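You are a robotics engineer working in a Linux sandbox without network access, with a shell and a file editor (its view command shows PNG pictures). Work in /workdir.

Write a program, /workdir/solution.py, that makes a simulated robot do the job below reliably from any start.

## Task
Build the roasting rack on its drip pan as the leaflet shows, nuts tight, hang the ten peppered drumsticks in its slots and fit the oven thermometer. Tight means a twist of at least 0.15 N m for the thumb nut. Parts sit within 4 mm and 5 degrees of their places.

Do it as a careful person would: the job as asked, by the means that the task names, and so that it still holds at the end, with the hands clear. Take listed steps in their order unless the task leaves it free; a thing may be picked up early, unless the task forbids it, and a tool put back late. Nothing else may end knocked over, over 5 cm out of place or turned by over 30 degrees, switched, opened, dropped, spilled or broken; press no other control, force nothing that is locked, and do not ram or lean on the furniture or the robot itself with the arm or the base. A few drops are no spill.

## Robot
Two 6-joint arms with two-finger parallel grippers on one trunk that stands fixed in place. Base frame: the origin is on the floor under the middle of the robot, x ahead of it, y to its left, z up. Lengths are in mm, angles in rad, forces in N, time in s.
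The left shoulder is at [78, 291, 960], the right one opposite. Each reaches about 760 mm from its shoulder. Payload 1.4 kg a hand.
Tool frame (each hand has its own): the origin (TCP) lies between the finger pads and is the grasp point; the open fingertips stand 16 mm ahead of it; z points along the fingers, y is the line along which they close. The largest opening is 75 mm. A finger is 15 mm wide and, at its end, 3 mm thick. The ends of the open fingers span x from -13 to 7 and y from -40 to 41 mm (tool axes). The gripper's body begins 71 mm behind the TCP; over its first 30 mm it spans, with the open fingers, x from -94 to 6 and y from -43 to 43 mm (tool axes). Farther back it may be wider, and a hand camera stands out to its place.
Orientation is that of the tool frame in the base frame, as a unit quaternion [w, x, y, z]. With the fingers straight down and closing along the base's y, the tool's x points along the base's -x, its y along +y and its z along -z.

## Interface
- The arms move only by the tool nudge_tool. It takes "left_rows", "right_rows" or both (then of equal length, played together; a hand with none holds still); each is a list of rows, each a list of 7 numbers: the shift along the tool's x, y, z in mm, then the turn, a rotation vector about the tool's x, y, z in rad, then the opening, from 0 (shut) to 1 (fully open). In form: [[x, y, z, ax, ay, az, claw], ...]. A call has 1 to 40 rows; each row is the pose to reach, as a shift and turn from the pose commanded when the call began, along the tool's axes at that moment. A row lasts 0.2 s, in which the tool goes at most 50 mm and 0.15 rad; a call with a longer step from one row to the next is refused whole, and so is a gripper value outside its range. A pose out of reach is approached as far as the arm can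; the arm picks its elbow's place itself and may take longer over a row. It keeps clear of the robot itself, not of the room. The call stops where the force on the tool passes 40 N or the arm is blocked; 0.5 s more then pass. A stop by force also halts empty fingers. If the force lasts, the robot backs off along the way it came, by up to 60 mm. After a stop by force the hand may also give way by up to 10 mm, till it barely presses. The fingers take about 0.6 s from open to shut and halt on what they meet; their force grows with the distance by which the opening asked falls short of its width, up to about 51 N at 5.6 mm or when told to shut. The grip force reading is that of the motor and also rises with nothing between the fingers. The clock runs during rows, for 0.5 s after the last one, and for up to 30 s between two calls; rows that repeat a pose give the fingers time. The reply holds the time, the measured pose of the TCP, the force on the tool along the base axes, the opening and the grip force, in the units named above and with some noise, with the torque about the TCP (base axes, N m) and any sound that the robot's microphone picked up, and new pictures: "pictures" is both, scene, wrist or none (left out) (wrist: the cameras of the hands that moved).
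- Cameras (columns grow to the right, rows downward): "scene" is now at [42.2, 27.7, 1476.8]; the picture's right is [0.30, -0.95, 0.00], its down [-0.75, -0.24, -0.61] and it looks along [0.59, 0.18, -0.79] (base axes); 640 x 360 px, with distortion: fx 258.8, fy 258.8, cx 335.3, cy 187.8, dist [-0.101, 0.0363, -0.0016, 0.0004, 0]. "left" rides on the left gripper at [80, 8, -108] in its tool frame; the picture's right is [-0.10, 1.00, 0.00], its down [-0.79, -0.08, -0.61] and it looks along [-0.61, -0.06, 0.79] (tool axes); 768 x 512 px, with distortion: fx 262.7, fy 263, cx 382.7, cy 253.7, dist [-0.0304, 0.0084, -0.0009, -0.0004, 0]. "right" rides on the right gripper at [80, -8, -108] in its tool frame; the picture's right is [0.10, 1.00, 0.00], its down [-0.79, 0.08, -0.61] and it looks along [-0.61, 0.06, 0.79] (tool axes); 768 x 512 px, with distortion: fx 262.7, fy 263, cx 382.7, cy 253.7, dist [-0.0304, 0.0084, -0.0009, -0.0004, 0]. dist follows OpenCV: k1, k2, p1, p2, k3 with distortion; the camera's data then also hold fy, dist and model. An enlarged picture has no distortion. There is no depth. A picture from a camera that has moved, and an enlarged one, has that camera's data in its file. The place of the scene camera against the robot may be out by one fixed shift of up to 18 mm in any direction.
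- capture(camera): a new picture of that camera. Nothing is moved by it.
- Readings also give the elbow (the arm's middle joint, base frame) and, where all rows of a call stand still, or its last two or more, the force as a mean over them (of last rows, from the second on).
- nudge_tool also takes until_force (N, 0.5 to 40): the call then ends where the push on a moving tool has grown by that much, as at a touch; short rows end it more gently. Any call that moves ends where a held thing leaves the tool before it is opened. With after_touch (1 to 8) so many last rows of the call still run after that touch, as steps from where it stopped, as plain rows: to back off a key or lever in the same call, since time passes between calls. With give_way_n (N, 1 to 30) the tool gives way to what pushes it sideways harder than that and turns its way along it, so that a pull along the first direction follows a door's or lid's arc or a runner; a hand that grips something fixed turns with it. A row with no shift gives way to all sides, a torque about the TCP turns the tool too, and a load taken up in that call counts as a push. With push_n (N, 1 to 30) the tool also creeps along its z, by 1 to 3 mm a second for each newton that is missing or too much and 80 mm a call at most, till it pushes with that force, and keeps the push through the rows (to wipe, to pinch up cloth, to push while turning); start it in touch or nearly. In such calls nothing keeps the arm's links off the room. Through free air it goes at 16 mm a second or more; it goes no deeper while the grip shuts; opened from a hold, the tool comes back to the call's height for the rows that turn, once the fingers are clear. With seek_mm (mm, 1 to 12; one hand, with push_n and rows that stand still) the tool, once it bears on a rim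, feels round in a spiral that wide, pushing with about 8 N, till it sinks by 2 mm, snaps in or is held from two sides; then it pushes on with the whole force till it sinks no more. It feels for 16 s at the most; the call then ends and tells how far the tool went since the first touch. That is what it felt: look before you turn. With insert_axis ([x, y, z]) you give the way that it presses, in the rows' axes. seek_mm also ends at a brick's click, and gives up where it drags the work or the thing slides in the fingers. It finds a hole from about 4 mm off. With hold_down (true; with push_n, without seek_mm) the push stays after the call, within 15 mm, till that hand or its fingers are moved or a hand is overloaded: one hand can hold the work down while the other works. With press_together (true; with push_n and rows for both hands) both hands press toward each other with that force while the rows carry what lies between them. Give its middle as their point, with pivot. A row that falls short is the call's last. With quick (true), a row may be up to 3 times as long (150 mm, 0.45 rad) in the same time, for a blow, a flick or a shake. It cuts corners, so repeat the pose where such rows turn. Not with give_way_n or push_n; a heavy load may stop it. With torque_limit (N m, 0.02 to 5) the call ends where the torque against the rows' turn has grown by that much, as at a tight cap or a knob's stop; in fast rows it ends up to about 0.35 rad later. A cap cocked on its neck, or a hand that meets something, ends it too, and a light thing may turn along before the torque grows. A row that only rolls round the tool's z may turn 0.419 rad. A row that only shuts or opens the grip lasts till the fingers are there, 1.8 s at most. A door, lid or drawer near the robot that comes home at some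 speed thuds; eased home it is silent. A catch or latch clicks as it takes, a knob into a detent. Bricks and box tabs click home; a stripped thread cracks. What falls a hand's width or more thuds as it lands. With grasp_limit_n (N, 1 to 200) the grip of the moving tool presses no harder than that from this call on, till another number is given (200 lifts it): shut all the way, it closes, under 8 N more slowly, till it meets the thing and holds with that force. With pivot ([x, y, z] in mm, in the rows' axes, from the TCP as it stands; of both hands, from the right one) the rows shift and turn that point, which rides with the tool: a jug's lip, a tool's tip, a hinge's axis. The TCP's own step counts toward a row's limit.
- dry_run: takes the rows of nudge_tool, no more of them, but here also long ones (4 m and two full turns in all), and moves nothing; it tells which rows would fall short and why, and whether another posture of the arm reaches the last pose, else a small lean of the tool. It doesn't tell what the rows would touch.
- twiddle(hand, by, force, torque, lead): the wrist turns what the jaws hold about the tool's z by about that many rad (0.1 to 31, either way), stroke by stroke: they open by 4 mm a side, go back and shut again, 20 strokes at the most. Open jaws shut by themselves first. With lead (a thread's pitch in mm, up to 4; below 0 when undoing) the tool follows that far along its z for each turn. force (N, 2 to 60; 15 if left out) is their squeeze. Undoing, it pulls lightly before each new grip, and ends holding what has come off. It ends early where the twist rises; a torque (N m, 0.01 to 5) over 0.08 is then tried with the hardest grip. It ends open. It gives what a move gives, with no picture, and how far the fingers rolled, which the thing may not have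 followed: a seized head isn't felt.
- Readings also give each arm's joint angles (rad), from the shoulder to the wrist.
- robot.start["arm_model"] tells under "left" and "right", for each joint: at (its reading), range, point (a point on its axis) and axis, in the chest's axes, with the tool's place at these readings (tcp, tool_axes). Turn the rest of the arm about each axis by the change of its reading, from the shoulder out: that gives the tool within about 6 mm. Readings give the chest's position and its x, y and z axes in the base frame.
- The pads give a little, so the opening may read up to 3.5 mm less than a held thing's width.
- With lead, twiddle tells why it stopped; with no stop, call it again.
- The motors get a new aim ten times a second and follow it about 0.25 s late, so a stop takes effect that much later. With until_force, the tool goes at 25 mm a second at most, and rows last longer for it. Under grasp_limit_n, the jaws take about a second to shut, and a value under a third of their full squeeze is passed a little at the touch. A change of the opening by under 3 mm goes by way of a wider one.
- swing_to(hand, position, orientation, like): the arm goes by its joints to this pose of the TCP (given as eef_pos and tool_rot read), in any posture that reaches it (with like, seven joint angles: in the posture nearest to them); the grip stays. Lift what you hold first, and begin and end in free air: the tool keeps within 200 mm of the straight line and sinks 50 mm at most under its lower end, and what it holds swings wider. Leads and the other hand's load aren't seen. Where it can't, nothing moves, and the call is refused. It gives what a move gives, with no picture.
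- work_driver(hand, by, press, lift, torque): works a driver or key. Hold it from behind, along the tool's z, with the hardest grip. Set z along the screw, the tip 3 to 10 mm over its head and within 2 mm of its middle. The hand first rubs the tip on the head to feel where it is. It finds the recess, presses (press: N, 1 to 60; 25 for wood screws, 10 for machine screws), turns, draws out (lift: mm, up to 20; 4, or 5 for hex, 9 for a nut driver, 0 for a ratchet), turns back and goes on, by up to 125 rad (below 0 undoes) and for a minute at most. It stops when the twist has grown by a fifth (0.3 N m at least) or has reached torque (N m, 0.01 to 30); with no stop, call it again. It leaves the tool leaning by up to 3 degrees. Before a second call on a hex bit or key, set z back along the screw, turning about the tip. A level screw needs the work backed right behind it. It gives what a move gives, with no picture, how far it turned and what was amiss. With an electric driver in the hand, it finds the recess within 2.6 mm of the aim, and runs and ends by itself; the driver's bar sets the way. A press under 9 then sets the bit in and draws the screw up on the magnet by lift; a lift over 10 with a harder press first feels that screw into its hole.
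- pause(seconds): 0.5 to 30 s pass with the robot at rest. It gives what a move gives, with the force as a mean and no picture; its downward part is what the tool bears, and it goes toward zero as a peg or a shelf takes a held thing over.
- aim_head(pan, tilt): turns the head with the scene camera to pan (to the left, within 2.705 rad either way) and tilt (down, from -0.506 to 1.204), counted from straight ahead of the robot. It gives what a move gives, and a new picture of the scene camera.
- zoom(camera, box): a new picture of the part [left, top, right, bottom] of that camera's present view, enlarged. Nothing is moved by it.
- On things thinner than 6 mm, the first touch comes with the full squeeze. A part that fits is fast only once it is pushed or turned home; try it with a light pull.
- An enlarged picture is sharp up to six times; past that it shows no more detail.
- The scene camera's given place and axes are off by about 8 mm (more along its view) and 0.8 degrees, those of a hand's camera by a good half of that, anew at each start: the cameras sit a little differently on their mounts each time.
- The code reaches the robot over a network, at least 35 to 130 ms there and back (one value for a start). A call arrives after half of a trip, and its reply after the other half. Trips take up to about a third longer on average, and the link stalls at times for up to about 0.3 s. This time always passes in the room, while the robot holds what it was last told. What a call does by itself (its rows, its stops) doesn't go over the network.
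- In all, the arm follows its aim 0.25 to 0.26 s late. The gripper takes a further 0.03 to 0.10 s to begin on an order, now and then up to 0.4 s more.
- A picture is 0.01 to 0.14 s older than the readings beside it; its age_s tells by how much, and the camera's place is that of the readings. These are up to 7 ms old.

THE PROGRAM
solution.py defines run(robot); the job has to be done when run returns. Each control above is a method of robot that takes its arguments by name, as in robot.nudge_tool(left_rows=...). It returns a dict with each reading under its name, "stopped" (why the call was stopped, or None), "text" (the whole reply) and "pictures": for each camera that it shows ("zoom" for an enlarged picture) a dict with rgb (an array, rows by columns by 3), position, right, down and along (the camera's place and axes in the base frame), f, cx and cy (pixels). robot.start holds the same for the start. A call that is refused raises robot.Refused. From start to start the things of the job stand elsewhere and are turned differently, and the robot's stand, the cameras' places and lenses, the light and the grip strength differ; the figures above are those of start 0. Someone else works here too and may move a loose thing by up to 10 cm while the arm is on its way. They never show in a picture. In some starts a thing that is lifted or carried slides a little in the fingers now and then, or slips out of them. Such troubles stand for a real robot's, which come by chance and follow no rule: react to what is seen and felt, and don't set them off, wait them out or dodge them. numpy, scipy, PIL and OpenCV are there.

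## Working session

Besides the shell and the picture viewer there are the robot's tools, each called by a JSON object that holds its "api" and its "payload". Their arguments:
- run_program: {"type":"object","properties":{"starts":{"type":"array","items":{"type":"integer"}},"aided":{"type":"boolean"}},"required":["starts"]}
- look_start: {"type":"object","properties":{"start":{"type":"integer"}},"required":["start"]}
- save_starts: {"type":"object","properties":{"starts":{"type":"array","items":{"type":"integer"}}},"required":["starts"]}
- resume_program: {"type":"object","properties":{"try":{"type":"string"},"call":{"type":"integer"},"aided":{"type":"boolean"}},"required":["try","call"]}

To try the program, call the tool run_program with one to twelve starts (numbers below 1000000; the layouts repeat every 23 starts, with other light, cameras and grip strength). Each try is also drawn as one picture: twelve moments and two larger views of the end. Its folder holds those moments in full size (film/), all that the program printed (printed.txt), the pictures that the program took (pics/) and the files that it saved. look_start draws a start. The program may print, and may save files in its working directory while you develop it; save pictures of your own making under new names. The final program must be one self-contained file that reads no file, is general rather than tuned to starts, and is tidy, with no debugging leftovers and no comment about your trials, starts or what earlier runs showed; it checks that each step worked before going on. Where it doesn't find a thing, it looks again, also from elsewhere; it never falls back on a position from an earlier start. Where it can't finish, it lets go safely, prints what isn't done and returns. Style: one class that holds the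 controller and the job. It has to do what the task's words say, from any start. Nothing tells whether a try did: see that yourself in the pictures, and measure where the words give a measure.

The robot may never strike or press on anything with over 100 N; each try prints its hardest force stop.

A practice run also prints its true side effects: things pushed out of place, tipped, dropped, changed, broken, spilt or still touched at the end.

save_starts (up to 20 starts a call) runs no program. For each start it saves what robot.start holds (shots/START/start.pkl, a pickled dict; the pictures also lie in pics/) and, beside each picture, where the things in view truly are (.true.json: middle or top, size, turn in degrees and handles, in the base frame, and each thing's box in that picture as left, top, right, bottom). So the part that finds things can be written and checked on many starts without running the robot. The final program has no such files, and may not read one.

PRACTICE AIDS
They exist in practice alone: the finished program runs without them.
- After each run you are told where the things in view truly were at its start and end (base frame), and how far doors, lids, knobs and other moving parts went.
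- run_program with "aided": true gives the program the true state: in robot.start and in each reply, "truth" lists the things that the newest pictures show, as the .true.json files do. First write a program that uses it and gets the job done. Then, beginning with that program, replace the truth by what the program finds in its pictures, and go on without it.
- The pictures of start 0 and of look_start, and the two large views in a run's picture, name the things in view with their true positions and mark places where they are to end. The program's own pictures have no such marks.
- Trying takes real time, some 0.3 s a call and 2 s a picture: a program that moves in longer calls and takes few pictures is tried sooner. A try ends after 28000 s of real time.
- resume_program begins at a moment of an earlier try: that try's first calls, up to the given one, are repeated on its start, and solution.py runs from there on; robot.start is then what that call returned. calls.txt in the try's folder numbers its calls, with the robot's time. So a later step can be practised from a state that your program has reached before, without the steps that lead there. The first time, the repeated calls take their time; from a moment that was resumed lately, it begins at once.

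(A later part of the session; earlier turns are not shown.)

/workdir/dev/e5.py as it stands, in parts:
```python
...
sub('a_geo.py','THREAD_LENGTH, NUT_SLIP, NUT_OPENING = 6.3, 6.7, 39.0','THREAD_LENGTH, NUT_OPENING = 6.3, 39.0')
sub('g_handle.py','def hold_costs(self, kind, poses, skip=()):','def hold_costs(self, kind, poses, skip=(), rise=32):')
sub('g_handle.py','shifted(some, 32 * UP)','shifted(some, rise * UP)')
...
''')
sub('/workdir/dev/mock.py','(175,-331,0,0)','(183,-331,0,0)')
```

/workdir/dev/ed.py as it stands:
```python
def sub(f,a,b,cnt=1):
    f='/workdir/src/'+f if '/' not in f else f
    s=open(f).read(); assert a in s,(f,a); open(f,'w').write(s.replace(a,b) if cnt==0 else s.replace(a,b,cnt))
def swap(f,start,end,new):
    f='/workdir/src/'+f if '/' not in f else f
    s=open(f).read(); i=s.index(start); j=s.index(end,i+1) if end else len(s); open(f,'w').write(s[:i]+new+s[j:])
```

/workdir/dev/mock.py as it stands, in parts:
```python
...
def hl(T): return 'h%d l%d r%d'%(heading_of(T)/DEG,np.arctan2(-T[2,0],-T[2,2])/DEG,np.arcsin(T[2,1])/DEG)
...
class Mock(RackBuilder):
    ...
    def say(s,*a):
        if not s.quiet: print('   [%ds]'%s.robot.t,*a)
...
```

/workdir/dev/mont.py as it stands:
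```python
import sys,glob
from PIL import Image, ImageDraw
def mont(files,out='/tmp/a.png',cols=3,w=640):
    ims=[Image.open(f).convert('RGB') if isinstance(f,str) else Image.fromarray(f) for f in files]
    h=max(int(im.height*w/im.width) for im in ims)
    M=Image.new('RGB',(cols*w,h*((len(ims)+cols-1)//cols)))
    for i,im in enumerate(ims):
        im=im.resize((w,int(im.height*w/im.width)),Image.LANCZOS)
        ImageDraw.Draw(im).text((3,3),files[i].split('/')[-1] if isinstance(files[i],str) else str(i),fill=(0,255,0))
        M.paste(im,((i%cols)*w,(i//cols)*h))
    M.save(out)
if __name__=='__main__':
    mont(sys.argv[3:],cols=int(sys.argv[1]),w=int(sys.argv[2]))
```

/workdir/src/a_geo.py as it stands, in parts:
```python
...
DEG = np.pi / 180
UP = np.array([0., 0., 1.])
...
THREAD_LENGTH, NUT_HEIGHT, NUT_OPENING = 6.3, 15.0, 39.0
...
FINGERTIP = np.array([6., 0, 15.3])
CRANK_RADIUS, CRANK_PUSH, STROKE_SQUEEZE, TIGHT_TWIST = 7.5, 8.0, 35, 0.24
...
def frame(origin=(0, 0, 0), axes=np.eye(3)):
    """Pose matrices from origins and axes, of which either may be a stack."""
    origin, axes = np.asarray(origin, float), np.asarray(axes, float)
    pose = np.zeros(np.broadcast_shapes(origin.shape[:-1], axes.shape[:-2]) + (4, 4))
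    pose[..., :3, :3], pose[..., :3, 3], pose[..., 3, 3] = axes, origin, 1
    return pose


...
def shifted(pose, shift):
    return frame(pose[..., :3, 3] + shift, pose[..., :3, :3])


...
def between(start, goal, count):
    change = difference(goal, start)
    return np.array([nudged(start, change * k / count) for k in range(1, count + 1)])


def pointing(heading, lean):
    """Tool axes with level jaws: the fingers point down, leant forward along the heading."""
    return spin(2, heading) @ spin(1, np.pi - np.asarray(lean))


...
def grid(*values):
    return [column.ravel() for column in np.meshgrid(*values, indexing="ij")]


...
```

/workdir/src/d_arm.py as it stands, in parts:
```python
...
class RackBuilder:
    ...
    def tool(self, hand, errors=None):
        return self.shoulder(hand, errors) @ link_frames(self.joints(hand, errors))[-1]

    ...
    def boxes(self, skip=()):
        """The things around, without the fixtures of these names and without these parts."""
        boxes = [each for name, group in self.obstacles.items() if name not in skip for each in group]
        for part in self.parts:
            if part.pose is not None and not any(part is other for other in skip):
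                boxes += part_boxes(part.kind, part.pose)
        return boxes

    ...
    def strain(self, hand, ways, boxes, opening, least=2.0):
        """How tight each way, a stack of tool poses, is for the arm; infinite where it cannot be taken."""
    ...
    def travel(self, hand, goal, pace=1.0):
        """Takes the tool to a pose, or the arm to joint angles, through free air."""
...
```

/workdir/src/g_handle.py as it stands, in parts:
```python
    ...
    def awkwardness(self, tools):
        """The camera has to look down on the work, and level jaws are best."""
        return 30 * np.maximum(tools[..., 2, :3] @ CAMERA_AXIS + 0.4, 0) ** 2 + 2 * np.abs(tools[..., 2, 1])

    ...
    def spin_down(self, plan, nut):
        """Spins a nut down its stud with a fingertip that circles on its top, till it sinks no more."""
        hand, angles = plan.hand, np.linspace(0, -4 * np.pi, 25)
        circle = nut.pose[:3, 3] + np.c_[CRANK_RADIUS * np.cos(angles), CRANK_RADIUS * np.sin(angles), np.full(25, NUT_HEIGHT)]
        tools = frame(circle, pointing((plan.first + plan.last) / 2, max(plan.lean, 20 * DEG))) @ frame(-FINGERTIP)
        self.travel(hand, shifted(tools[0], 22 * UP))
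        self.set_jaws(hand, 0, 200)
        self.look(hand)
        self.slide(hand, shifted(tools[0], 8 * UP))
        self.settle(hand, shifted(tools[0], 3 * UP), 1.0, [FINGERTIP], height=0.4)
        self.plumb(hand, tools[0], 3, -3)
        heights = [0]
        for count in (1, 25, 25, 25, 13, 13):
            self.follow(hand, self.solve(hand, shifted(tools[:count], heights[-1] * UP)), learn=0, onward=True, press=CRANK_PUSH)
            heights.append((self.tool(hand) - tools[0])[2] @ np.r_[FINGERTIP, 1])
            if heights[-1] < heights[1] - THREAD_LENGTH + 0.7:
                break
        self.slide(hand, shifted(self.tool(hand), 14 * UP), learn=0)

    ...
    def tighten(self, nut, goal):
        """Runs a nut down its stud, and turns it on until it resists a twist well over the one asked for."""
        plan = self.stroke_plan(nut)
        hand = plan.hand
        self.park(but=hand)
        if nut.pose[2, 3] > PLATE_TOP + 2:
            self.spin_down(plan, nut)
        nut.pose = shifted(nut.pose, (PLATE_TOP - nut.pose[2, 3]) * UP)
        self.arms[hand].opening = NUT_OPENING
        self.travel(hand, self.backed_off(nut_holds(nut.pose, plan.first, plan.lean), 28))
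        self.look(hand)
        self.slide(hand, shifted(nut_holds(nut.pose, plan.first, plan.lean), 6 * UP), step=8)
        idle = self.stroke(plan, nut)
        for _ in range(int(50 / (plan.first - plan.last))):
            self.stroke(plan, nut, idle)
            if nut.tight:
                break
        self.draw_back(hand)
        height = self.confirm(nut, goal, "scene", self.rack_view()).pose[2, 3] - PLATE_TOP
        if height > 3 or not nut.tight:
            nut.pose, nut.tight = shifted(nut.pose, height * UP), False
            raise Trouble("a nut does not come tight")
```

```bash
cd /workdir/dev; cat dbg.py mk.py ed.py; ls; cat x8.py; cat x6.py
```

```text
import pickle, base64, zlib, time, traceback, os
np.set_printoptions(precision=1,suppress=True,linewidth=170)
LAY={0: [440, 495, 635, -286], 1: [440, 395, 609, -346], 2: [440, 495, 635, -196], 3: [440, 395, 619, -311], 4: [440, 445, 530, -255], 5: [490, 495, 289, -444], 6: [390, 395, 541, -346], 7: [390, 495, 269, -222], 8: [490, 395, 669, -457], 9: [490, 395, 657, -372], 10: [490, 345, 781, -470], 11: [490, 345, 324, -424], 12: [490, 295, 326, -383], 13: [490, 395, 496, -505], 14: [440, 345, 269, -382], 15: [490, 295, 571, -380], 16: [490, 345, 766, -437], 17: [490, 395, 683, -329], 18: [390, 445, 606, -130], 19: [490, 345, 670, -356]}
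LAST=['']
def _logged(f):
    def g(*a,**k):
        r=f(*a,**k); LAST[0]='%d %.2f'%(r.hits,r.share); return r
    return g
fit_edges=_logged(fit_edges); refit=_logged(refit)
class TimeUp(BaseException): pass
class Debug(RackBuilder):
    cap=1e9; keeping=True
    def layout(s):
        k=np.array([v for nm in('plate','therm') for v in ([t['centre'] for t in s.truth if nm in t['name']]+[[np.nan]*3])[0][:2]])
        n=min(LAY,key=lambda n:np.nansum(np.abs(k-LAY[n]))); return n if np.nansum(np.abs(k-LAY[n]))<6 else -1
    def __init__(s,robot):
        s.n=0; s.t=0; s.tag=''; s.pending=[]; s.logf=open('log.txt','w'); os.makedirs('v',exist_ok=True); s.truth={}; s.true_pan=None
        if robot.start['t']<1:
            RackBuilder.__init__(s,robot)
            for t in s.truth:
                if 'plate' in t['name']: s.true_pan=np.array([t['centre'][0],t['centre'][1]-365,0])
        s.robot=robot; s.troubles=(Trouble,robot.Refused)
        for st in RESUME:
            st=pickle.loads(zlib.decompress(base64.b64decode(st)))
            if all(np.linalg.norm(st['arms'][h].read[:3,3]-robot.start[h+'_eef_pos'])<1.5 for h in HANDS) and abs(st['t']-robot.start['t'])<60:
                s.__dict__.update(st); s.note(robot.start); s.say('resumed at',s.n)
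                for p in s.parts: p.kind=globals()[p.kind.upper()]
                break
        else:
            assert not RESUME or robot.start['t']<1,'no state'
    def say(s,*a):
        print('[%d %.0fs]'%(s.n,s.t),*a,file=s.logf,flush=True)
    def note(s,r):
        s.t=r.get('t',s.t)
        if r.get('truth'): s.truth=r['truth']
        return RackBuilder.note(s,r)
    def call(s,control,**k):
        s.flush()
        if s.t>s.cap: raise TimeUp
        try: r=RackBuilder.call(s,control,**k)
        except s.robot.Refused as e: s.say('  REFUSED',control,str(e)[:200]); raise
        s.n+=1
        extra=[l[:230] for l in r['text'].split('\n') if l and not l.startswith(('t:','left_','right_','chest','head','left joints allow','right joints allow','picture','Picture'))]
        if control not in('capture','zoom','aim_head') and (r.get('stopped') or extra): s.say('  !',control,extra or r.get('stopped'))
        return r
    def keep(s,v,cam):
        if s.keeping: s.pending.append((v,cam,s.n,s.tag))
        return v
    def flush(s):
        for v,cam,n,tag in s.pending:
            d=dict(png=cv2.imencode('.jpg',v.image[...,::-1],[1,95])[1],focal=v.focal,centre=v.centre,pose=v.pose,cam=cam,tag=tag,t=s.t,gains=s.gains[cam],mask=None if v.mask is None else cv2.imencode('.png',v.mask)[1])
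            if cam in HANDS: a=s.arms[cam]; d.update(tool=s.tool(cam),width=a.width,hold=None if a.part is None else (a.part.kind.name,inverse(s.tool(cam))@s.held(cam)))
            d['parts']=[(p.kind.name,p.pose) for p in s.parts if p.pose is not None]; d['extra']=getattr(v,'extra',[])
            pickle.dump(d,open('v/%04d.pkl'%n,'wb'))
        s.pending=[]
    def mark(s,kind,pose):
        if s.pending: s.pending[-1][0].extra=getattr(s.pending[-1][0],'extra',[])+[(kind.name,pose)]
    def picture(s,c): return s.keep(RackBuilder.picture(s,c),c)
    def enlarged(s,c,*a,**k): return s.keep(RackBuilder.enlarged(s,c,*a,**k),c)
    def panorama(s,*a,**k): return s.keep(RackBuilder.panorama(s,*a,**k),'scene')
    def desc(s,k,p): return '%s t%.0f y%.0f'%(middle_of(k,p).round(1),np.arccos(np.clip(p[2,2],-1,1))/DEG,np.arctan2(p[1,2],p[0,2])/DEG)
    def hl(s,T): return 'h%d l%d r%d'%(heading_of(T)/DEG,np.arctan2(-T[2,0],-T[2,2])/DEG,np.arcsin(T[2,1])/DEG)
    def overview(s,kinds):
        RackBuilder.overview(s,kinds)
        for k in kinds: s.say('stock',k.name,' '.join(s.desc(k,p.pose) for p in s.known(k)))
    def take_stock(s,view,kind,spots):
        m=s.missing(kind); RackBuilder.take_stock(s,view,kind,spots)
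        if m!=s.missing(kind) and view.image.shape[1]==768: s.say('  hand found',kind.name,s.desc(kind,s.parts[-1].pose))
    def balance(s,c,v): RackBuilder.balance(s,c,v); s.say('gains',c,(s.gains[c]*100).round())
    def move_pan(s,m): RackBuilder.move_pan(s,m); s.say('PAN',s.pan[:2,3],'%.2f'%(turn_of(s.pan[:3,:3])[2]/DEG))
    def aim_hand(s,p,*a):
        h=RackBuilder.aim_hand(s,p,*a); s.say('  aim_hand',np.round(p),h); return h
    def fit(s,kind,place):
        s.tag=kind.name; s.say('STEP',kind.name,place); RackBuilder.fit(s,kind,place)
    def pick_up(s,move):
        part=move.part
        s.say('PICK',move.hand,part.kind.name,s.desc(part.kind,part.pose),'at',move.height,'d%.0f'%np.linalg.norm(placed(part.pose,[move.height*UP])[0]-move.tool[:3,3]),s.hl(move.tool),'->',move.place[:3,3].round(),'t%d'%(np.arccos(np.clip(move.place[2,2],-1,1))/DEG),s.hl(move.end))
        r=RackBuilder.pick_up(s,move); s.rep(move.hand,'  picked %s'%r); return r
    def close_look(s,hand,part):
        r=RackBuilder.close_look(s,hand,part); s.say('  close',r,s.desc(part.kind,part.pose)); return r
    def check_hold(s,hand,*a,**k):
        h=inverse(s.tool(hand))@s.held(hand); v=RackBuilder.check_hold(s,hand,*a,**k); p=s.arms[hand].hold; d=difference(p,h); kind=s.arms[hand].part.kind
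        s.mark(kind,s.tool(hand)@p); s.say('  hold',LAST[0],d[:3],d[3:]/DEG,'w',s.arms[hand].width,'tilt %.1f'%(np.arccos(np.clip((s.tool(hand)@p)[2,2],-1,1))/DEG)); return v
    def plumb(s,hand,tool,a,b,*r,**k):
        A=s.arms[hand]; pt=np.r_[FINGERTIP,1] if A.part is None else A.hold[:,3]; p0=((s.tool(hand)-tool)@pt)[:3]
        RackBuilder.plumb(s,hand,tool,a,b,*r,**k)
        if b<a: s.say('  plumb %.0f>%.0f'%(a,b),'aim',(tool@pt)[:2],'from',p0,'to',((s.tool(hand)-tool)@pt)[:3],'F',A.force.round())
    def sight_mouth(s,hand,view,place):
        p=RackBuilder.sight_mouth(s,hand,view,place); s.say('  mouth',LAST[0],(p-place)[:3,3])
        if s.pending: s.pending[-1][0].extra=[('mouth '+s.arms[hand].part.kind.name,p)]
        return p
    def sight_site(s):
        m,v=RackBuilder.sight_site(s); s.say('  site',LAST[0],m[:2,3],'%.2f'%(turn_of(m[:3,:3])[2]/DEG)); return m,v
    def true(s,name,near=None):
        out=[((np.array(t['centre'])-s.true_pan).tolist(),t['yaw'],t['tilt']) for t in s.truth if name in t['name']] if s.true_pan is not None else []
        return out if near is None else sorted(out,key=lambda o:np.linalg.norm(o[0]-near))[:1]
    def sight_plate(s,hand,view):
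        pose=s.held(hand); r=RackBuilder.sight_plate(s,hand,view); p=s.held(hand); d=difference(p,pose); s.mark(PLATE,p)
        s.say('  plate',LAST[0],p[:3,3],(turn_of(p[:3,:3])/DEG*100).round()/100,'moved',d[:3],d[3:]/DEG,'top %.1f'%(r[:,2].max()-923)); return r
    def sight_fitted(s,part,camera,view):
        f=RackBuilder.sight_fitted(s,part,camera,view); s.mark(part.kind,f.pose); d=difference(f.pose,part.pose)
        s.say('  fitted',part.kind.name,camera,f.hits,'%.2f'%f.share,f.pose[:3,3],'off',d[:3],d[3:]/DEG,'TRUE',s.true(part.kind.name,part.pose[:3,3])); return f
    def learn_errors(s,hand,slopes,fit):
        T=s.tool(hand); RackBuilder.learn_errors(s,hand,slopes,fit); d=difference(s.tool(hand),T)
        s.say('  look',hand,fit.hits,'%.2f'%fit.share,d[:3],d[3:]/DEG)
    def look(s,hand,*a,**k):
        v=RackBuilder.look(s,hand,*a,**k)
        if not v.matched: s.say('  look',hand,'UNMATCHED')
        return v
    def settle(s,hand,goal,tol,tips=((0,0,10),),**k):
        n=s.n; RackBuilder.settle(s,hand,goal,tol,tips,**k)
        if tol and s.n-n>1: s.say('  settle',s.n-n,(placed(s.tool(hand),tips)-placed(goal,tips))[0])
    def recover(s):
        tb=traceback.format_exc().split('\n'); s.say('RECOVER',tb[-2],[l.split(', in ')[-1] for l in tb if ', in ' in l]); RackBuilder.recover(s)
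    def stroke_plan(s,nut):
        p=RackBuilder.stroke_plan(s,nut); s.say('  strokes',p.hand,'lean %d from %d span %d'%(p.lean/DEG,p.first/DEG,(p.first-p.last)/DEG)); return p
    def follow(s,hand,path,*a,**k):
        RackBuilder.follow(s,hand,path,*a,**k)
        if k.get('press'): s.say('    crank',len(path),placed(s.tool(hand),[FINGERTIP])[0],'F',s.arms[hand].force.round())
    def stroke(s,plan,nut,idle=None):
        s.rounds=[]; r=RackBuilder.stroke(s,plan,nut,idle); s.say('  stroke','idle' if idle is None else nut.tight,' | '.join(s.rounds[:-1])); return r
    def go_round(s,plan,nut,start,end,step,**k):
        aside=RackBuilder.go_round(s,plan,nut,start,end,step,**k); a=s.arms[plan.hand]
        s.rounds.append('T%d lag%.0f a%.1f w%.1f'%(a.torque[2]*100,(heading_of(s.tool(plan.hand))-end+np.pi)%(2*np.pi)/DEG-180,aside,a.width)); return aside
    def rep(s,hand,tag,goal=None):
        a=s.arms[hand]; T=s.tool(hand); d=None if goal is None else difference(T,goal)
        s.say(tag,hand,T[:3,3],*(() if goal is None else ('off',d[:3],d[3:]/DEG)),'F',a.force,'w',a.width)
    def checkpoint(s,name):
        s.call('pause',seconds=0.5)
        st={k:v for k,v in s.__dict__.items() if k not in('robot','logf','pending','truth','troubles','cap')}
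        for p in s.parts: p.kind=p.kind.name
        blob=pickle.dumps(st)
        for p in s.parts: p.kind=globals()[p.kind.upper()]
        open('cp_%s.txt'%name,'w').write(base64.b64encode(zlib.compress(blob)).decode()); s.say('CHECKPOINT',name,s.n)
    def steps(s,steps):
        for kind,place in steps:
            if not s.done(kind,place): s.insist(s.fit,kind,place)
def run(robot):
    t0=time.time(); s=Debug(robot)
    try: experiment(s)
    except TimeUp: s.say('TIME UP')
    except Exception:
        s.say(traceback.format_exc()); print(traceback.format_exc()[-300:])
    s.flush(); s.say('END real %.0f cpu %.0f'%(time.time()-t0,time.process_time()))
import sys,glob
src=''.join(open(f).read() for f in sorted(glob.glob('/workdir/src/[a-y]_*.py')))
if len(sys.argv)==1: out=src+open('/workdir/src/z_run.py').read()
else:
    st=[open(f).read() for p in sys.argv[2:] for f in glob.glob('/workdir/runs/'+p)]
    out=src+'RESUME=%r\n'%st+open('/workdir/dev/dbg.py').read()+open('/workdir/dev/'+sys.argv[1]).read()
compile(out,'solution.py','exec'); open('/workdir/solution.py','w').write(out)
import time; print(time.strftime('%H:%M'),len(out.split('\n')),'lines')
def sub(f,a,b,cnt=1):
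    f='/workdir/src/'+f if '/' not in f else f
    s=open(f).read(); assert a in s,(f,a); open(f,'w').write(s.replace(a,b) if cnt==0 else s.replace(a,b,cnt))
def swap(f,start,end,new):
    f='/workdir/src/'+f if '/' not in f else f
    s=open(f).read(); i=s.index(start); j=s.index(end,i+1) if end else len(s); open(f,'w').write(s[:i]+new+s[j:])
ba.py
ctl.py
dbg.py
e1.py
e2.py
e3.py
e4.py
e5.py
ed.py
kin.py
lib.py
load.py
loc0.py
logv.py
mk.py
mk.sh
mock.py
mont.py
old
t1.py
t10.py
t11.py
t12.py
t13.py
t14.py
t2.py
t20.py
t21.py
t22.py
t23.py
t24.py
t25.py
t26.py
t27.py
t28.py
t29.py
t3.py
t30.py
t31.py
t32.py
t33.py
t34.py
t35.py
t36.py
t37.py
t38.py
t39.py
t4.py
t40.py
t5.py
t6.py
t7.py
t8.py
t9.py
vis0.py
x1.py
x2.py
x3.py
x4.py
x5.py
x6.py
x7.py
x8.py
def cmd(s,h,qs,**k):
    return s.send(h,list(shifted(link_frames(np.array(qs))[-1],SHOULDER[h])),**k)
def experiment(s):
    n=s.layout(); out=[]
    for h in HANDS:
        pose=s.tool(h); pose[2,3]=max(pose[2,3],1005); s.slide(h,pose,step=30)
    s.park()
    h,pose='left',frame((450,60,970),pointing(-30*DEG,30*DEG))
    s.travel(h,shifted(pose,60*UP)); s.slide(h,pose); q0=s.solve(h,pose)
    up=s.solve(h,shifted(pose,8*UP))-q0; sign=np.where(np.abs(up)>1e-4,-np.sign(up),1)
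    back=-sign*np.maximum(np.abs(up),0.008); play=friction_play(gravity_torques(q0,0)); off=sign*play
    def swing(q):
        p=shifted(link_frames(q)[-1],SHOULDER[h]); sg=MIRROR[h]
        s.call('swing_to',hand=h,position=p[:3,3].tolist(),like=[float(v) for v in [sg*q[0],q[1],0,q[2],q[3],sg*q[4]+np.pi/2,sg*q[5]]],orientation=np.roll(Rotation.from_matrix(p[:3,:3]).as_quat(),1).tolist()); s.arms[h].command=p
    for mode in {1:('n1','n10'),2:('swing','force'),0:('n3','ramp')}[n%3]:
        tips=[]
        for k in range(14):
            b=q0+back-off
            if mode[0]=='n': cmd(s,h,[b,b]+[q0+off]*int(mode[1:]))
            elif mode=='swing': cmd(s,h,[b,b]); swing(q0+off)
            elif mode=='force': cmd(s,h,[b,b]); cmd(s,h,[q0+off],until_force=35)
            elif mode=='ramp': cmd(s,h,[b,b]+[q0+off+back*x for x in np.linspace(1,0,9)])
            tip=link_frames(s.motor_joints(h))[-1][:3,3]-link_frames(q0)[-1][:3,3]; tips.append(tip)
            s.say(mode,k,tip,(s.motor_joints(h)-q0)*1e3)
        s.say(mode,'mean',np.mean(tips,0).round(2).tolist(),'sd',np.std(tips,0).round(2).tolist())
def probe(s,nut,force,sign,count):
    plan=RackBuilder.stroke_plan(s,nut); h=plan.hand; hd=(plan.first+plan.last)/2+0.15*sign; s.say('PROBE',force,sign)
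    s.arms[h].opening=NUT_OPENING; s.travel(h,s.backed_off(nut_holds(nut.pose,hd,plan.lean),25)); s.look(h)
    s.slide(h,nut_holds(nut.pose,hd+0.1*sign,plan.lean),step=6); s.go_round(plan,nut,hd,0.05); s.settle(h,nut_holds(nut.pose,hd,plan.lean),1.2)
    s.say('   before',(s.arms[h].torque*100).round()); s.set_jaws(h,0,force)
    for k in range(1,count+1):
        s.follow(h,s.solve(h,nut_holds(nut.pose,np.array([hd-sign*0.03*k]),plan.lean)),learn=False); a=s.arms[h]; T=s.tool(h)
        aside=(T-nut_holds(nut.pose,heading_of(T),plan.lean))[:2]@[-2,0,9,1]
        s.say('    p %.1f/%.1f'%(heading_of(T)/DEG,(hd-sign*0.03*k)/DEG),aside,'T',(a.torque*100).round(),'F',a.force.round(),'lead',(s.lead(h)*1000).round())
        if np.linalg.norm(aside)>4: break
    s.set_jaws(h,NUT_OPENING); s.draw_back(h)
def experiment(s):
    global RUNNING_TURN,SEATING_TURN,FINAL_TURN
    n=s.layout(); s.say('layout',n); s.cap=1000
    s.insist(s.get_ready); s.steps(STEPS[:5]); s.checkpoint('plate')
    if n in (1,5,6,7,12,16):
        if n in (5,7): RUNNING_TURN,SEATING_TURN,FINAL_TURN=(10,0.15,0.2),(14,0.12,0.07),(25,0.2,0.035)
        if n in (6,): RUNNING_TURN,SEATING_TURN,FINAL_TURN=(15,0.2,0.2),(20,0.2,0.07),(40,0.3,0.035)
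        order=(5,8,6,7) if n in (1,5,12) else (8,5,7,6)
        for k in order:
            s.steps([STEPS[k]]); nut=s.occupant(NUT,s.pan@frame(STEPS[k][1])); s.checkpoint('nut%d'%k)
            if k==order[0]:
                probe(s,nut,30,1,9); probe(s,nut,30,-1,12)
    else:
        s.steps(STEPS[9:]); s.checkpoint('hung'); s.inspect(); s.say(s.true('drum'),s.true('therm'))
```

```bash
cd /workdir/dev; cat mock.py; cat load.py; cat t31.py
```

```text
from load import *
def desc(p): return '%s t%d y%d'%(middle_of(p.kind,p.pose).round().astype(int),np.arccos(np.clip(p.pose[2,2],-1,1))/DEG,np.arctan2(p.pose[1,2],p.pose[0,2])/DEG)
def hl(T): return 'h%d l%d r%d'%(heading_of(T)/DEG,np.arctan2(-T[2,0],-T[2,2])/DEG,np.arcsin(T[2,1])/DEG)
PANS={0:(440,130),1:(440,30),2:(440,130),3:(440,30),4:(440,80),5:(490,130),6:(390,30),7:(390,130),8:(490,30),9:(490,30),10:(490,-20),11:(490,-20),12:(490,-70),13:(490,30),14:(440,-20),15:(490,-70),16:(490,-20),17:(490,30),18:(390,80),19:(490,-20)}
class MockRobot:
    class Refused(Exception): pass
    def __init__(s):
        s.start=pickle.load(open('/workdir/shots/0/start.pkl','rb')); s.t=0; s.n=0; s.w={h:75. for h in HANDS}; s.between={h:0 for h in HANDS}; s.seated=lambda:False
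        s.pose={h:frame(s.start[h+'_eef_pos'],Rotation.from_quat(np.roll(s.start[h+'_tool_rot'],-1)).as_matrix()) for h in HANDS}
    def reply(s):
        r=dict(t=s.t,stopped=None,text=''); s.n+=1
        for h in HANDS:
            r.update({h+'_eef_pos':s.pose[h][:3,3],h+'_tool_rot':np.roll(Rotation.from_matrix(s.pose[h][:3,:3]).as_quat(),1),h+'_gripper_width':s.w[h],h+'_ft_force':[0,0,0],h+'_wrist_torque':[0,0,0.5*(20<s.w[h]<25)]})
        return r
    def nudge_tool(s,**k):
        json.dumps(k)
        for h in HANDS:
            rows=k.get(h+'_rows')
            if rows:
                rows=np.array(rows); assert len(rows)<=40 and np.isfinite(rows).all()
                w=max(rows[-1,6]*75,s.between[h]); s.t+=0.2*len(rows)+0.6+0.8*(abs(w-s.w[h])>1)
                s.pose[h]=s.pose[h]@frame(rows[-1,:3],turn(rows[-1,3:6])); s.w[h]=w
        r=s.reply()
        if 'torque_limit' in k and s.seated(): r['stopped']='torque'
        return r
    def pause(s,seconds): s.t+=seconds; return s.reply()
    def swing_to(s,**k): json.dumps(k); return s.reply()
import load; load.friction_play=lambda t:0*t; load.load_lead=lambda j,l:0*j
class Mock(RackBuilder):
    quiet=False
    def __init__(s,n,nuts=()):
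        RackBuilder.__init__(s,MockRobot()); s.n=n; s.nuts=nuts; s.pics=0; s.picks={}
        for a in s.arms.values(): a.errors[18:24]=0
    def say(s,*a):
        if not s.quiet: print('   [%ds]'%s.robot.t,*a)
    def sight_site(s): s.pics+=1; return inverse(s.site)@frame((*PANS[s.n],0)),Record(error=np.eye(4))
    def balance(s,*a): pass
    def face(s,p): s.pics+=1; return Record(pose=frame((-400,0,1480)))
    def sight_mouth(s,h,v,p): s.pics+=1; return p
    def calibrate(s,h): pass
    def look(s,h,*a,**k): s.pics+=1
    def survey(s,p): s.pics+=2; return Record()
    def sight_plate(s,h,v): s.pics+=1; p=s.held(h); return placed(p,HOLES*np.sign(p[0,0]))
    def sight_fitted(s,part,c,v): s.pics+=1; return Record(share=1,pose=part.pose)
    def close_look(s,h,p,*a,**k): s.pics+=2; return True
    def check_hold(s,*a,**k): s.pics+=2; return Record(pose=s.camera(a[0]))
    def tighten(s,nut,goal):
        t=s.robot.t; p=s.stroke_plan(nut)
        RackBuilder.tighten(s,nut,goal); s.say('   strokes',p.hand,'lean %d from %d span %d'%(p.lean/DEG,p.first/DEG,(p.first-p.last)/DEG),'%ds'%(s.robot.t-t))
    def recover(s):
        import traceback; s.say('RECOVER',traceback.format_exc().split('\n')[-2],[l.split(', in ')[-1] for l in traceback.format_exc().split('\n') if ', in ' in l]); RackBuilder.recover(s)
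    def overview(s,kinds):
        def add(k,p): s.parts.append(Record(kind=k,pose=p,fitted=False,tight=False,allowance=0))
        if PLATE in kinds:
            add(PLATE,frame((0,365,764.5))); add(POST,frame((116,-367,750)))
            for x in(-35,30):
                for y in(-335,-400): add(LEG,frame((x,y,750)))
            for x in(-141,-65,-3,73,134):
                for k in(-1,1): add(DRUMSTICK,posed(DRUMSTICK,np.array([x,k*232,768.5]),spin(2,-k*np.pi/2)@spin(1,93*DEG)))
        if THERMOMETER in kinds and s.missing(THERMOMETER):
            t=[t for t in truth0(s.n) if 'therm' in t['name']][0]; A=spin(2,(t['yaw']+180)*DEG)@spin(1,t['tilt']*DEG)
            add(THERMOMETER,frame(np.array(t['centre'])-[*PANS[s.n],0]-40*A[:,2],A))
        if NUT in kinds and s.missing(NUT):
            rs=np.random.default_rng(s.n); nuts=list(s.nuts)
            while s.missing(NUT):
                x,y,t,yaw=nuts.pop() if nuts else (rs.uniform(-190,200),rs.uniform(-500,-295),rs.choice([0,0,90,90,180]),rs.uniform(0,360))
                g=750 if abs(x)<170 and abs(y)<440 else 740
                if s.nuts or distances(np.array([[x,y,g+10.]]),s.boxes(skip=('ground',)))[0]>25: add(NUT,posed(NUT,np.array([x,y,g+{0:10,180:5,90:12}[t]]),spin(2,yaw*DEG)@spin(1,t*DEG)))
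    def pick_up(s,move):
        s.robot.between[move.hand]=move.width-1; part=move.part; s.picks[part.kind.name]=s.picks.get(part.kind.name,0)+1
        if part.kind.name in SHOW: s.say('pick',move.hand,part.kind.name,desc(part),'at',move.height,hl(move.tool),'->',(move.place[:3,3]).round(),'t%d'%(np.arccos(move.place[2,2])/DEG),hl(move.end))
        return RackBuilder.pick_up(s,move)
    def draw_back(s,h): s.robot.between[h]=23 if s.parts and any(p.kind is NUT and p.fitted and not p.tight for p in s.parts) else 0; RackBuilder.draw_back(s,h)
    def stroke(s,plan,*a): s.robot.between[plan.hand]=23; return RackBuilder.stroke(s,plan,*a)
    def spin_down(s,plan,*a): s.robot.between[plan.hand]=0; return RackBuilder.spin_down(s,plan,*a)
SHOW=('nut','drumstick','thermometer')
NUTS={1:[(82,-337,0,0),(136,-315,0,0),(-19,-474,0,0),(-85,-493,0,0)],5:[(-141,-326,0,0),(68,-303,0,0),(-57,-443,0,0),(206,-374,180,0)],7:[(183,-331,0,0),(90,-476,0,0),(-20,-486,0,0),(-181,-415,90,180)],
      10:[(-42,-491,0,0),(-176,-448,0,0),(190,-420,0,0),(85,-395,0,0)],16:[(79,-320,0,0),(-129,-481,0,0),(64,-458,0,0),(-2,-399,0,0)],18:[(132,-307,0,0),(134,-444,0,0),(-121,-408,0,0),(0,-445,0,0)]}
if __name__=='__main__':
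  for n in map(int,sys.argv[1:]):
    t=time.time(); b=Mock(n,NUTS.get(n,())); print(n,PANS[n])
    b.work()
    print('   sim %ds calls %d pics %d cpu %ds'%(b.robot.t,b.robot.n,b.pics,time.time()-t),b.picks,flush=True)
import glob,pickle,sys,json,time
sys.path.insert(0,'/workdir/dev')
from mont import mont
_src=''.join(open(f).read() for f in sorted(glob.glob('/workdir/src/[a-y]_*.py')))
exec(compile(_src,'src','exec'))
np.set_printoptions(precision=2,suppress=True,linewidth=170)
def truth0(s):
    return json.load(open(f'/workdir/shots/{s}/pics/000_scene.true.json'))['things']
def dots(view,X,k=1,col=(0,255,0),im=None,r=6):
    im=cv2.resize(view.image,None,fx=k,fy=k,interpolation=cv2.INTER_CUBIC) if im is None else im
    for u in (project(view,np.asarray(X)[:,:3])+0.5)*k-0.5:
        if np.abs(u).max()<5000: cv2.circle(im,(int(round(u[0]*8)),int(round(u[1]*8))),r,col,-1,cv2.LINE_AA,3)
    return im
class Fake:
    def __init__(s,start): s.start=start; s.next=None
    def __getattr__(s,n):
        if n.startswith('__'): raise AttributeError(n)
        return lambda **k:s.next
def V(run,n):
    d=pickle.load(open(glob.glob(f'/workdir/runs/{run}/v/{n:04d}.pkl')[0],'rb')); im=np.ascontiguousarray(cv2.imdecode(d['png'],1)[...,::-1])
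    v=make_view(dict(rgb=im,f=d['focal'],cx=d['centre'][0],cy=d['centre'][1]),d['pose'],d.get('gains',1.0))
    v.__dict__.update({k:d[k] for k in d if k in('cam','tag','tool','width','t','hold','parts','extra','gains')}); v.n=n
    if d['mask'] is not None: v.mask=cv2.imdecode(d['mask'],0)
    return v
def VS(run,tag=None):
    out=[]
    for f in sorted(glob.glob(f'/workdir/runs/{run}/v/*.pkl')):
        d=pickle.load(open(f,'rb'))
        if tag is None or tag in d['tag']: out.append((int(f[-8:-4]),d['cam'],d['tag'],round(d['focal'])))
    return out
def CP(run,name):
    import base64,zlib
    b=RackBuilder.__new__(RackBuilder); b.__dict__.update(pickle.loads(zlib.decompress(base64.b64decode(open(glob.glob(f'/workdir/runs/{run}/cp_{name}.txt')[0]).read()))))
    for p in getattr(b,'parts',[]): p.kind=globals()[p.kind.upper()]
    return b
def label(v,im=None):
    im=(v.image if im is None else im).copy(); cv2.putText(im,'%d %s'%(v.n,v.tag),(30,22),0,0.7,(0,255,0),2); return im
def outline_on(v,kind,pose,im,col=(0,255,0),k=1):
    return dots(v,edges_at(pose,kind.outline(placed(inverse(pose),[v.pose[:3,3]])[0],2.5)),k,col,im,r=6)
def drawn(v):
    im=v.image.copy()
    for name,p in v.parts: outline_on(v,globals()[name.upper()],p,im)
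    if getattr(v,'hold',None): outline_on(v,globals()[v.hold[0].upper()],v.tool@v.hold[1],im,(0,255,255))
    for name,p in getattr(v,'extra',[]):
        if name.startswith('mouth'):
            k=globals()[name[6:].upper()]; m=shifted(p,k.depth*UP); dots(v,edges_at(m,k.mouth(placed(inverse(m),[v.pose[:3,3]])[0],1.5)),1,(255,0,255),im); continue
        outline_on(v,globals()[name.upper()],p,im,(255,0,255))
    return label(v,im)
from load import *
run=sys.argv[1]; ims=[]
for a in sys.argv[3:]:
    if ':' in a: run,a=a.split(':')
    im=drawn(V(run,int(a))); k=min(640/im.shape[1],427/im.shape[0]); im=cv2.resize(im,None,fx=k,fy=k,interpolation=cv2.INTER_AREA)
    ims.append(cv2.copyMakeBorder(im,0,427,0,640,0)[:427,:640])
c=int(sys.argv[2])
while len(ims)%c: ims.append(ims[0]*0)
cv2.imwrite('/tmp/a.png',np.vstack([np.hstack(ims[i:i+c]) for i in range(0,len(ims),c)])[...,::-1])
```

```bash
cd /workdir/dev; cat > /tmp/e.py <<'EOF'
import sys; sys.path.insert(0,'/workdir/dev')
from ed import *
swap('g_handle.py','    def spin_down(','        self.travel(hand, shifted(tools[0], 22 * UP))','''    def spin_down(self, hand, nut):
        """Spins a nut down its stud with a fingertip that circles on its top, till it sinks no more."""
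        angles = np.linspace(0, -4 * np.pi, 25)
        circle = nut.pose[:3, 3] + np.c_[CRANK_RADIUS * np.cos(angles), CRANK_RADIUS * np.sin(angles), np.full(25, NUT_HEIGHT)]
        heading, lean = grid(np.arange(0, 360, 10) * DEG, np.arange(20, 70, 5) * DEG)
        tools = frame(circle, pointing(heading, lean)[:, None]) @ frame(-FINGERTIP)
        ways = shifted(tools[:, [0, 0, 3, 6, 9]], np.array([[22], [-7], [-7], [-7], [-7]]) * UP)
        costs = self.strain(hand, ways, self.boxes(skip=(nut,)), 0) + self.awkwardness(tools[:, 0]) + lean
        if costs.min() == np.inf:
            return
        tools = tools[costs.argmin()]
''')
sub('g_handle.py','self.spin_down(plan, nut)','self.spin_down(hand, nut)')
sub('/workdir/dev/mock.py','def spin_down(s,plan,*a): s.robot.between[plan.hand]=0; return RackBuilder.spin_down(s,plan,*a)',"def spin_down(s,h,*a): s.robot.between[h]=0; RackBuilder.spin_down(s,h,*a); s.say('   crank',hl(s.tool(h)))")
EOF
python /tmp/e.py; export OMP_NUM_THREADS=1; (python mock.py 5 7 10 12 > /tmp/m1.txt 2>&1 &) ; python mock.py 15 16 18 0 > /tmp/m2.txt 2>&1; sleep 20; grep -v "pick" /tmp/m1.txt /tmp/m2.txt -h
```

```text
5 (490, 130)
   [320s]    crank h-9 l40 r0
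   [352s]    strokes left lean 40 from 23 span 72 66s
   [442s]    crank h-30 l45 r0
   [470s]    strokes left lean 40 from -5 span 29 61s
   [541s]    crank h-19 l25 r0
   [585s]    strokes left lean 0 from 69 span 186 85s
   [683s]    crank h-39 l19 r0
   [727s]    strokes left lean 0 from 56 span 186 81s
The rack is built, with its nuts tight, the drumsticks hung and the thermometer fitted.
   sim 1148s calls 458 pics 223 cpu 51s {'leg': 6, 'plate': 1, 'nut': 6, 'drumstick': 10, 'thermometer': 2}
7 (390, 130)
   [305s]    crank h0 l30 r0
   [345s]    strokes left lean 40 from 57 span 144 73s
   [415s]    crank h-49 l29 r0
   [454s]    strokes left lean 40 from 41 span 132 82s
   [526s]    crank h-39 l20 r0
   [570s]    strokes left lean 0 from 59 span 185 86s
   [688s]    crank h-50 l19 r0
   [730s]    strokes left lean 0 from 44 span 180 84s
The rack is built, with its nuts tight, the drumsticks hung and the thermometer fitted.
   sim 1135s calls 455 pics 221 cpu 57s {'leg': 5, 'plate': 1, 'nut': 6, 'thermometer': 3, 'drumstick': 10}
10 (490, -20)
   [280s]    crank h-30 l50 r0
   [312s]    strokes left lean 50 from 4 span 59 75s
   [372s]    crank h19 l44 r0
   [404s]    strokes right lean 50 from 61 span 66 65s
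   [472s]    crank h-39 l20 r0
   [517s]    strokes left lean 10 from 49 span 186 86s
   [577s]    crank h40 l20 r0
   [625s]    strokes right lean 0 from 132 span 186 80s
   [969s] RECOVER load.Trouble: no thermometer is within reach ['insist', 'fit', 'push_in', 'bring', 'next_move', 'clearing_move']
   [974s] RECOVER load.Trouble: no thermometer is within reach ['insist', 'fit', 'push_in', 'bring', 'next_move', 'clearing_move']
   [974s] RECOVER load.Trouble: no thermometer is within reach ['insist', 'fit', 'push_in', 'bring', 'next_move', 'clearing_move']
   [974s] RECOVER load.Trouble: no thermometer is within reach ['insist', 'fit', 'push_in', 'bring', 'next_move', 'clearing_move']
   [974s] RECOVER load.Trouble: no thermometer is within reach ['insist', 'fit', 'push_in', 'bring', 'next_move', 'clearing_move']
   [974s] RECOVER load.Trouble: no thermometer is within reach ['insist', 'fit', 'push_in', 'bring', 'next_move', 'clearing_move']
   [974s] RECOVER load.Trouble: no thermometer is within reach ['insist', 'fit', 'push_in', 'bring', 'next_move', 'clearing_move']
   [974s] RECOVER load.Trouble: no thermometer is within reach ['insist', 'fit', 'push_in', 'bring', 'next_move', 'clearing_move']
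Stopped, since no thermometer is within reach. Not done: 1 thermometer.
   sim 974s calls 391 pics 154 cpu 26s {'leg': 5, 'plate': 1, 'nut': 4, 'drumstick': 10}
12 (490, -70)
   [236s]    crank h-30 l55 r0
   [266s]    strokes left lean 59 from -17 span 48 73s
   [327s]    crank h19 l45 r0
   [361s]    strokes right lean 50 from 62 span 69 67s
   [452s]    crank h40 l19 r0
   [499s]    strokes right lean 10 from 136 span 186 85s
   [499s] RECOVER load.Trouble: no nut is within reach ['insist', 'fit', 'push_in', 'bring', 'next_move', 'clearing_move']
   [499s] RECOVER load.Trouble: no nut is within reach ['insist', 'fit', 'push_in', 'bring', 'next_move', 'clearing_move']
   [499s] RECOVER load.Trouble: no nut is within reach ['insist', 'fit', 'push_in', 'bring', 'next_move', 'clearing_move']
   [499s] RECOVER load.Trouble: no nut is within reach ['insist', 'fit', 'push_in', 'bring', 'next_move', 'clearing_move']
   [499s] RECOVER load.Trouble: no nut is within reach ['insist', 'fit', 'push_in', 'bring', 'next_move', 'clearing_move']
   [499s] RECOVER load.Trouble: no nut is within reach ['insist', 'fit', 'push_in', 'bring', 'next_move', 'clearing_move']
   [499s] RECOVER load.Trouble: no nut is within reach ['insist', 'fit', 'push_in', 'bring', 'next_move', 'clearing_move']
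   [499s] RECOVER load.Trouble: no nut is within reach ['insist', 'fit', 'push_in', 'bring', 'next_move', 'clearing_move']
Stopped, since no nut is within reach. Not done: 1 nut, 10 drumstick, 1 thermometer.
   sim 499s calls 215 pics 80 cpu 24s {'leg': 4, 'plate': 1, 'nut': 4}
15 (490, -70)
   [237s]    crank h-30 l55 r0
   [267s]    strokes left lean 59 from -17 span 48 73s
   [327s]    crank h19 l45 r0
   [361s]    strokes right lean 50 from 62 span 69 67s
   [452s]    crank h40 l20 r0
   [499s]    strokes right lean 10 from 136 span 186 84s
   [586s]    crank h40 l19 r0
   [633s]    strokes right lean 0 from 125 span 186 84s
The rack is built, with its nuts tight, the drumsticks hung and the thermometer fitted.
   sim 1038s calls 423 pics 213 cpu 54s {'leg': 4, 'plate': 1, 'nut': 6, 'drumstick': 10, 'thermometer': 2}
16 (490, -20)
   [280s]    crank h-30 l50 r0
   [312s]    strokes left lean 50 from 4 span 59 75s
   [371s]    crank h19 l44 r0
   [403s]    strokes right lean 50 from 61 span 66 65s
   [472s]    crank h-39 l20 r0
   [517s]    strokes left lean 10 from 49 span 186 86s
   [578s]    crank h39 l20 r0
   [625s]    strokes right lean 0 from 132 span 186 80s
   [970s] RECOVER load.Trouble: no thermometer is within reach ['insist', 'fit', 'push_in', 'bring', 'next_move', 'clearing_move']
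   [974s] RECOVER load.Trouble: no thermometer is within reach ['insist', 'fit', 'push_in', 'bring', 'next_move', 'clearing_move']
   [974s] RECOVER load.Trouble: no thermometer is within reach ['insist', 'fit', 'push_in', 'bring', 'next_move', 'clearing_move']
   [974s] RECOVER load.Trouble: no thermometer is within reach ['insist', 'fit', 'push_in', 'bring', 'next_move', 'clearing_move']
   [974s] RECOVER load.Trouble: no thermometer is within reach ['insist', 'fit', 'push_in', 'bring', 'next_move', 'clearing_move']
   [974s] RECOVER load.Trouble: no thermometer is within reach ['insist', 'fit', 'push_in', 'bring', 'next_move', 'clearing_move']
   [974s] RECOVER load.Trouble: no thermometer is within reach ['insist', 'fit', 'push_in', 'bring', 'next_move', 'clearing_move']
   [974s] RECOVER load.Trouble: no thermometer is within reach ['insist', 'fit', 'push_in', 'bring', 'next_move', 'clearing_move']
Stopped, since no thermometer is within reach. Not done: 1 thermometer.
   sim 974s calls 391 pics 154 cpu 32s {'leg': 5, 'plate': 1, 'nut': 4, 'drumstick': 10}
18 (390, 80)
   [298s]    crank h0 l30 r0
   [337s]    strokes left lean 40 from 48 span 138 72s
   [408s]    crank h-29 l34 r0
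   [444s]    strokes left lean 40 from 27 span 114 79s
   [513s]    crank h-39 l20 r0
   [557s]    strokes left lean 0 from 49 span 186 85s
   [627s]    crank h-49 l20 r0
   [672s]    strokes left lean 10 from 38 span 186 85s
   [1015s] RECOVER load.Trouble: no thermometer is within reach ['insist', 'fit', 'push_in', 'bring', 'next_move', 'clearing_move']
   [1022s] RECOVER load.Trouble: no thermometer is within reach ['insist', 'fit', 'push_in', 'bring', 'next_move', 'clearing_move']
   [1022s] RECOVER load.Trouble: no thermometer is within reach ['insist', 'fit', 'push_in', 'bring', 'next_move', 'clearing_move']
   [1022s] RECOVER load.Trouble: no thermometer is within reach ['insist', 'fit', 'push_in', 'bring', 'next_move', 'clearing_move']
   [1022s] RECOVER load.Trouble: no thermometer is within reach ['insist', 'fit', 'push_in', 'bring', 'next_move', 'clearing_move']
   [1022s] RECOVER load.Trouble: no thermometer is within reach ['insist', 'fit', 'push_in', 'bring', 'next_move', 'clearing_move']
   [1022s] RECOVER load.Trouble: no thermometer is within reach ['insist', 'fit', 'push_in', 'bring', 'next_move', 'clearing_move']
   [1022s] RECOVER load.Trouble: no thermometer is within reach ['insist', 'fit', 'push_in', 'bring', 'next_move', 'clearing_move']
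Stopped, since no thermometer is within reach. Not done: 1 thermometer.
   sim 1022s calls 408 pics 157 cpu 25s {'leg': 5, 'plate': 1, 'nut': 5, 'drumstick': 10}
0 (440, 130)
   [309s]    crank h0 l29 r0
   [346s]    strokes left lean 40 from 46 span 119 70s
   [437s]    crank h-19 l34 r0
   [472s]    strokes left lean 40 from 25 span 96 69s
   [544s]    crank h-29 l25 r0
   [588s]    strokes left lean 0 from 65 span 186 86s
   [700s]    crank h-40 l20 r0
   [745s]    strokes left lean 0 from 50 span 186 85s
The rack is built, with its nuts tight, the drumsticks hung and the thermometer fitted.
   sim 1153s calls 465 pics 224 cpu 61s {'leg': 5, 'plate': 1, 'nut': 8, 'drumstick': 10, 'thermometer': 2}
```

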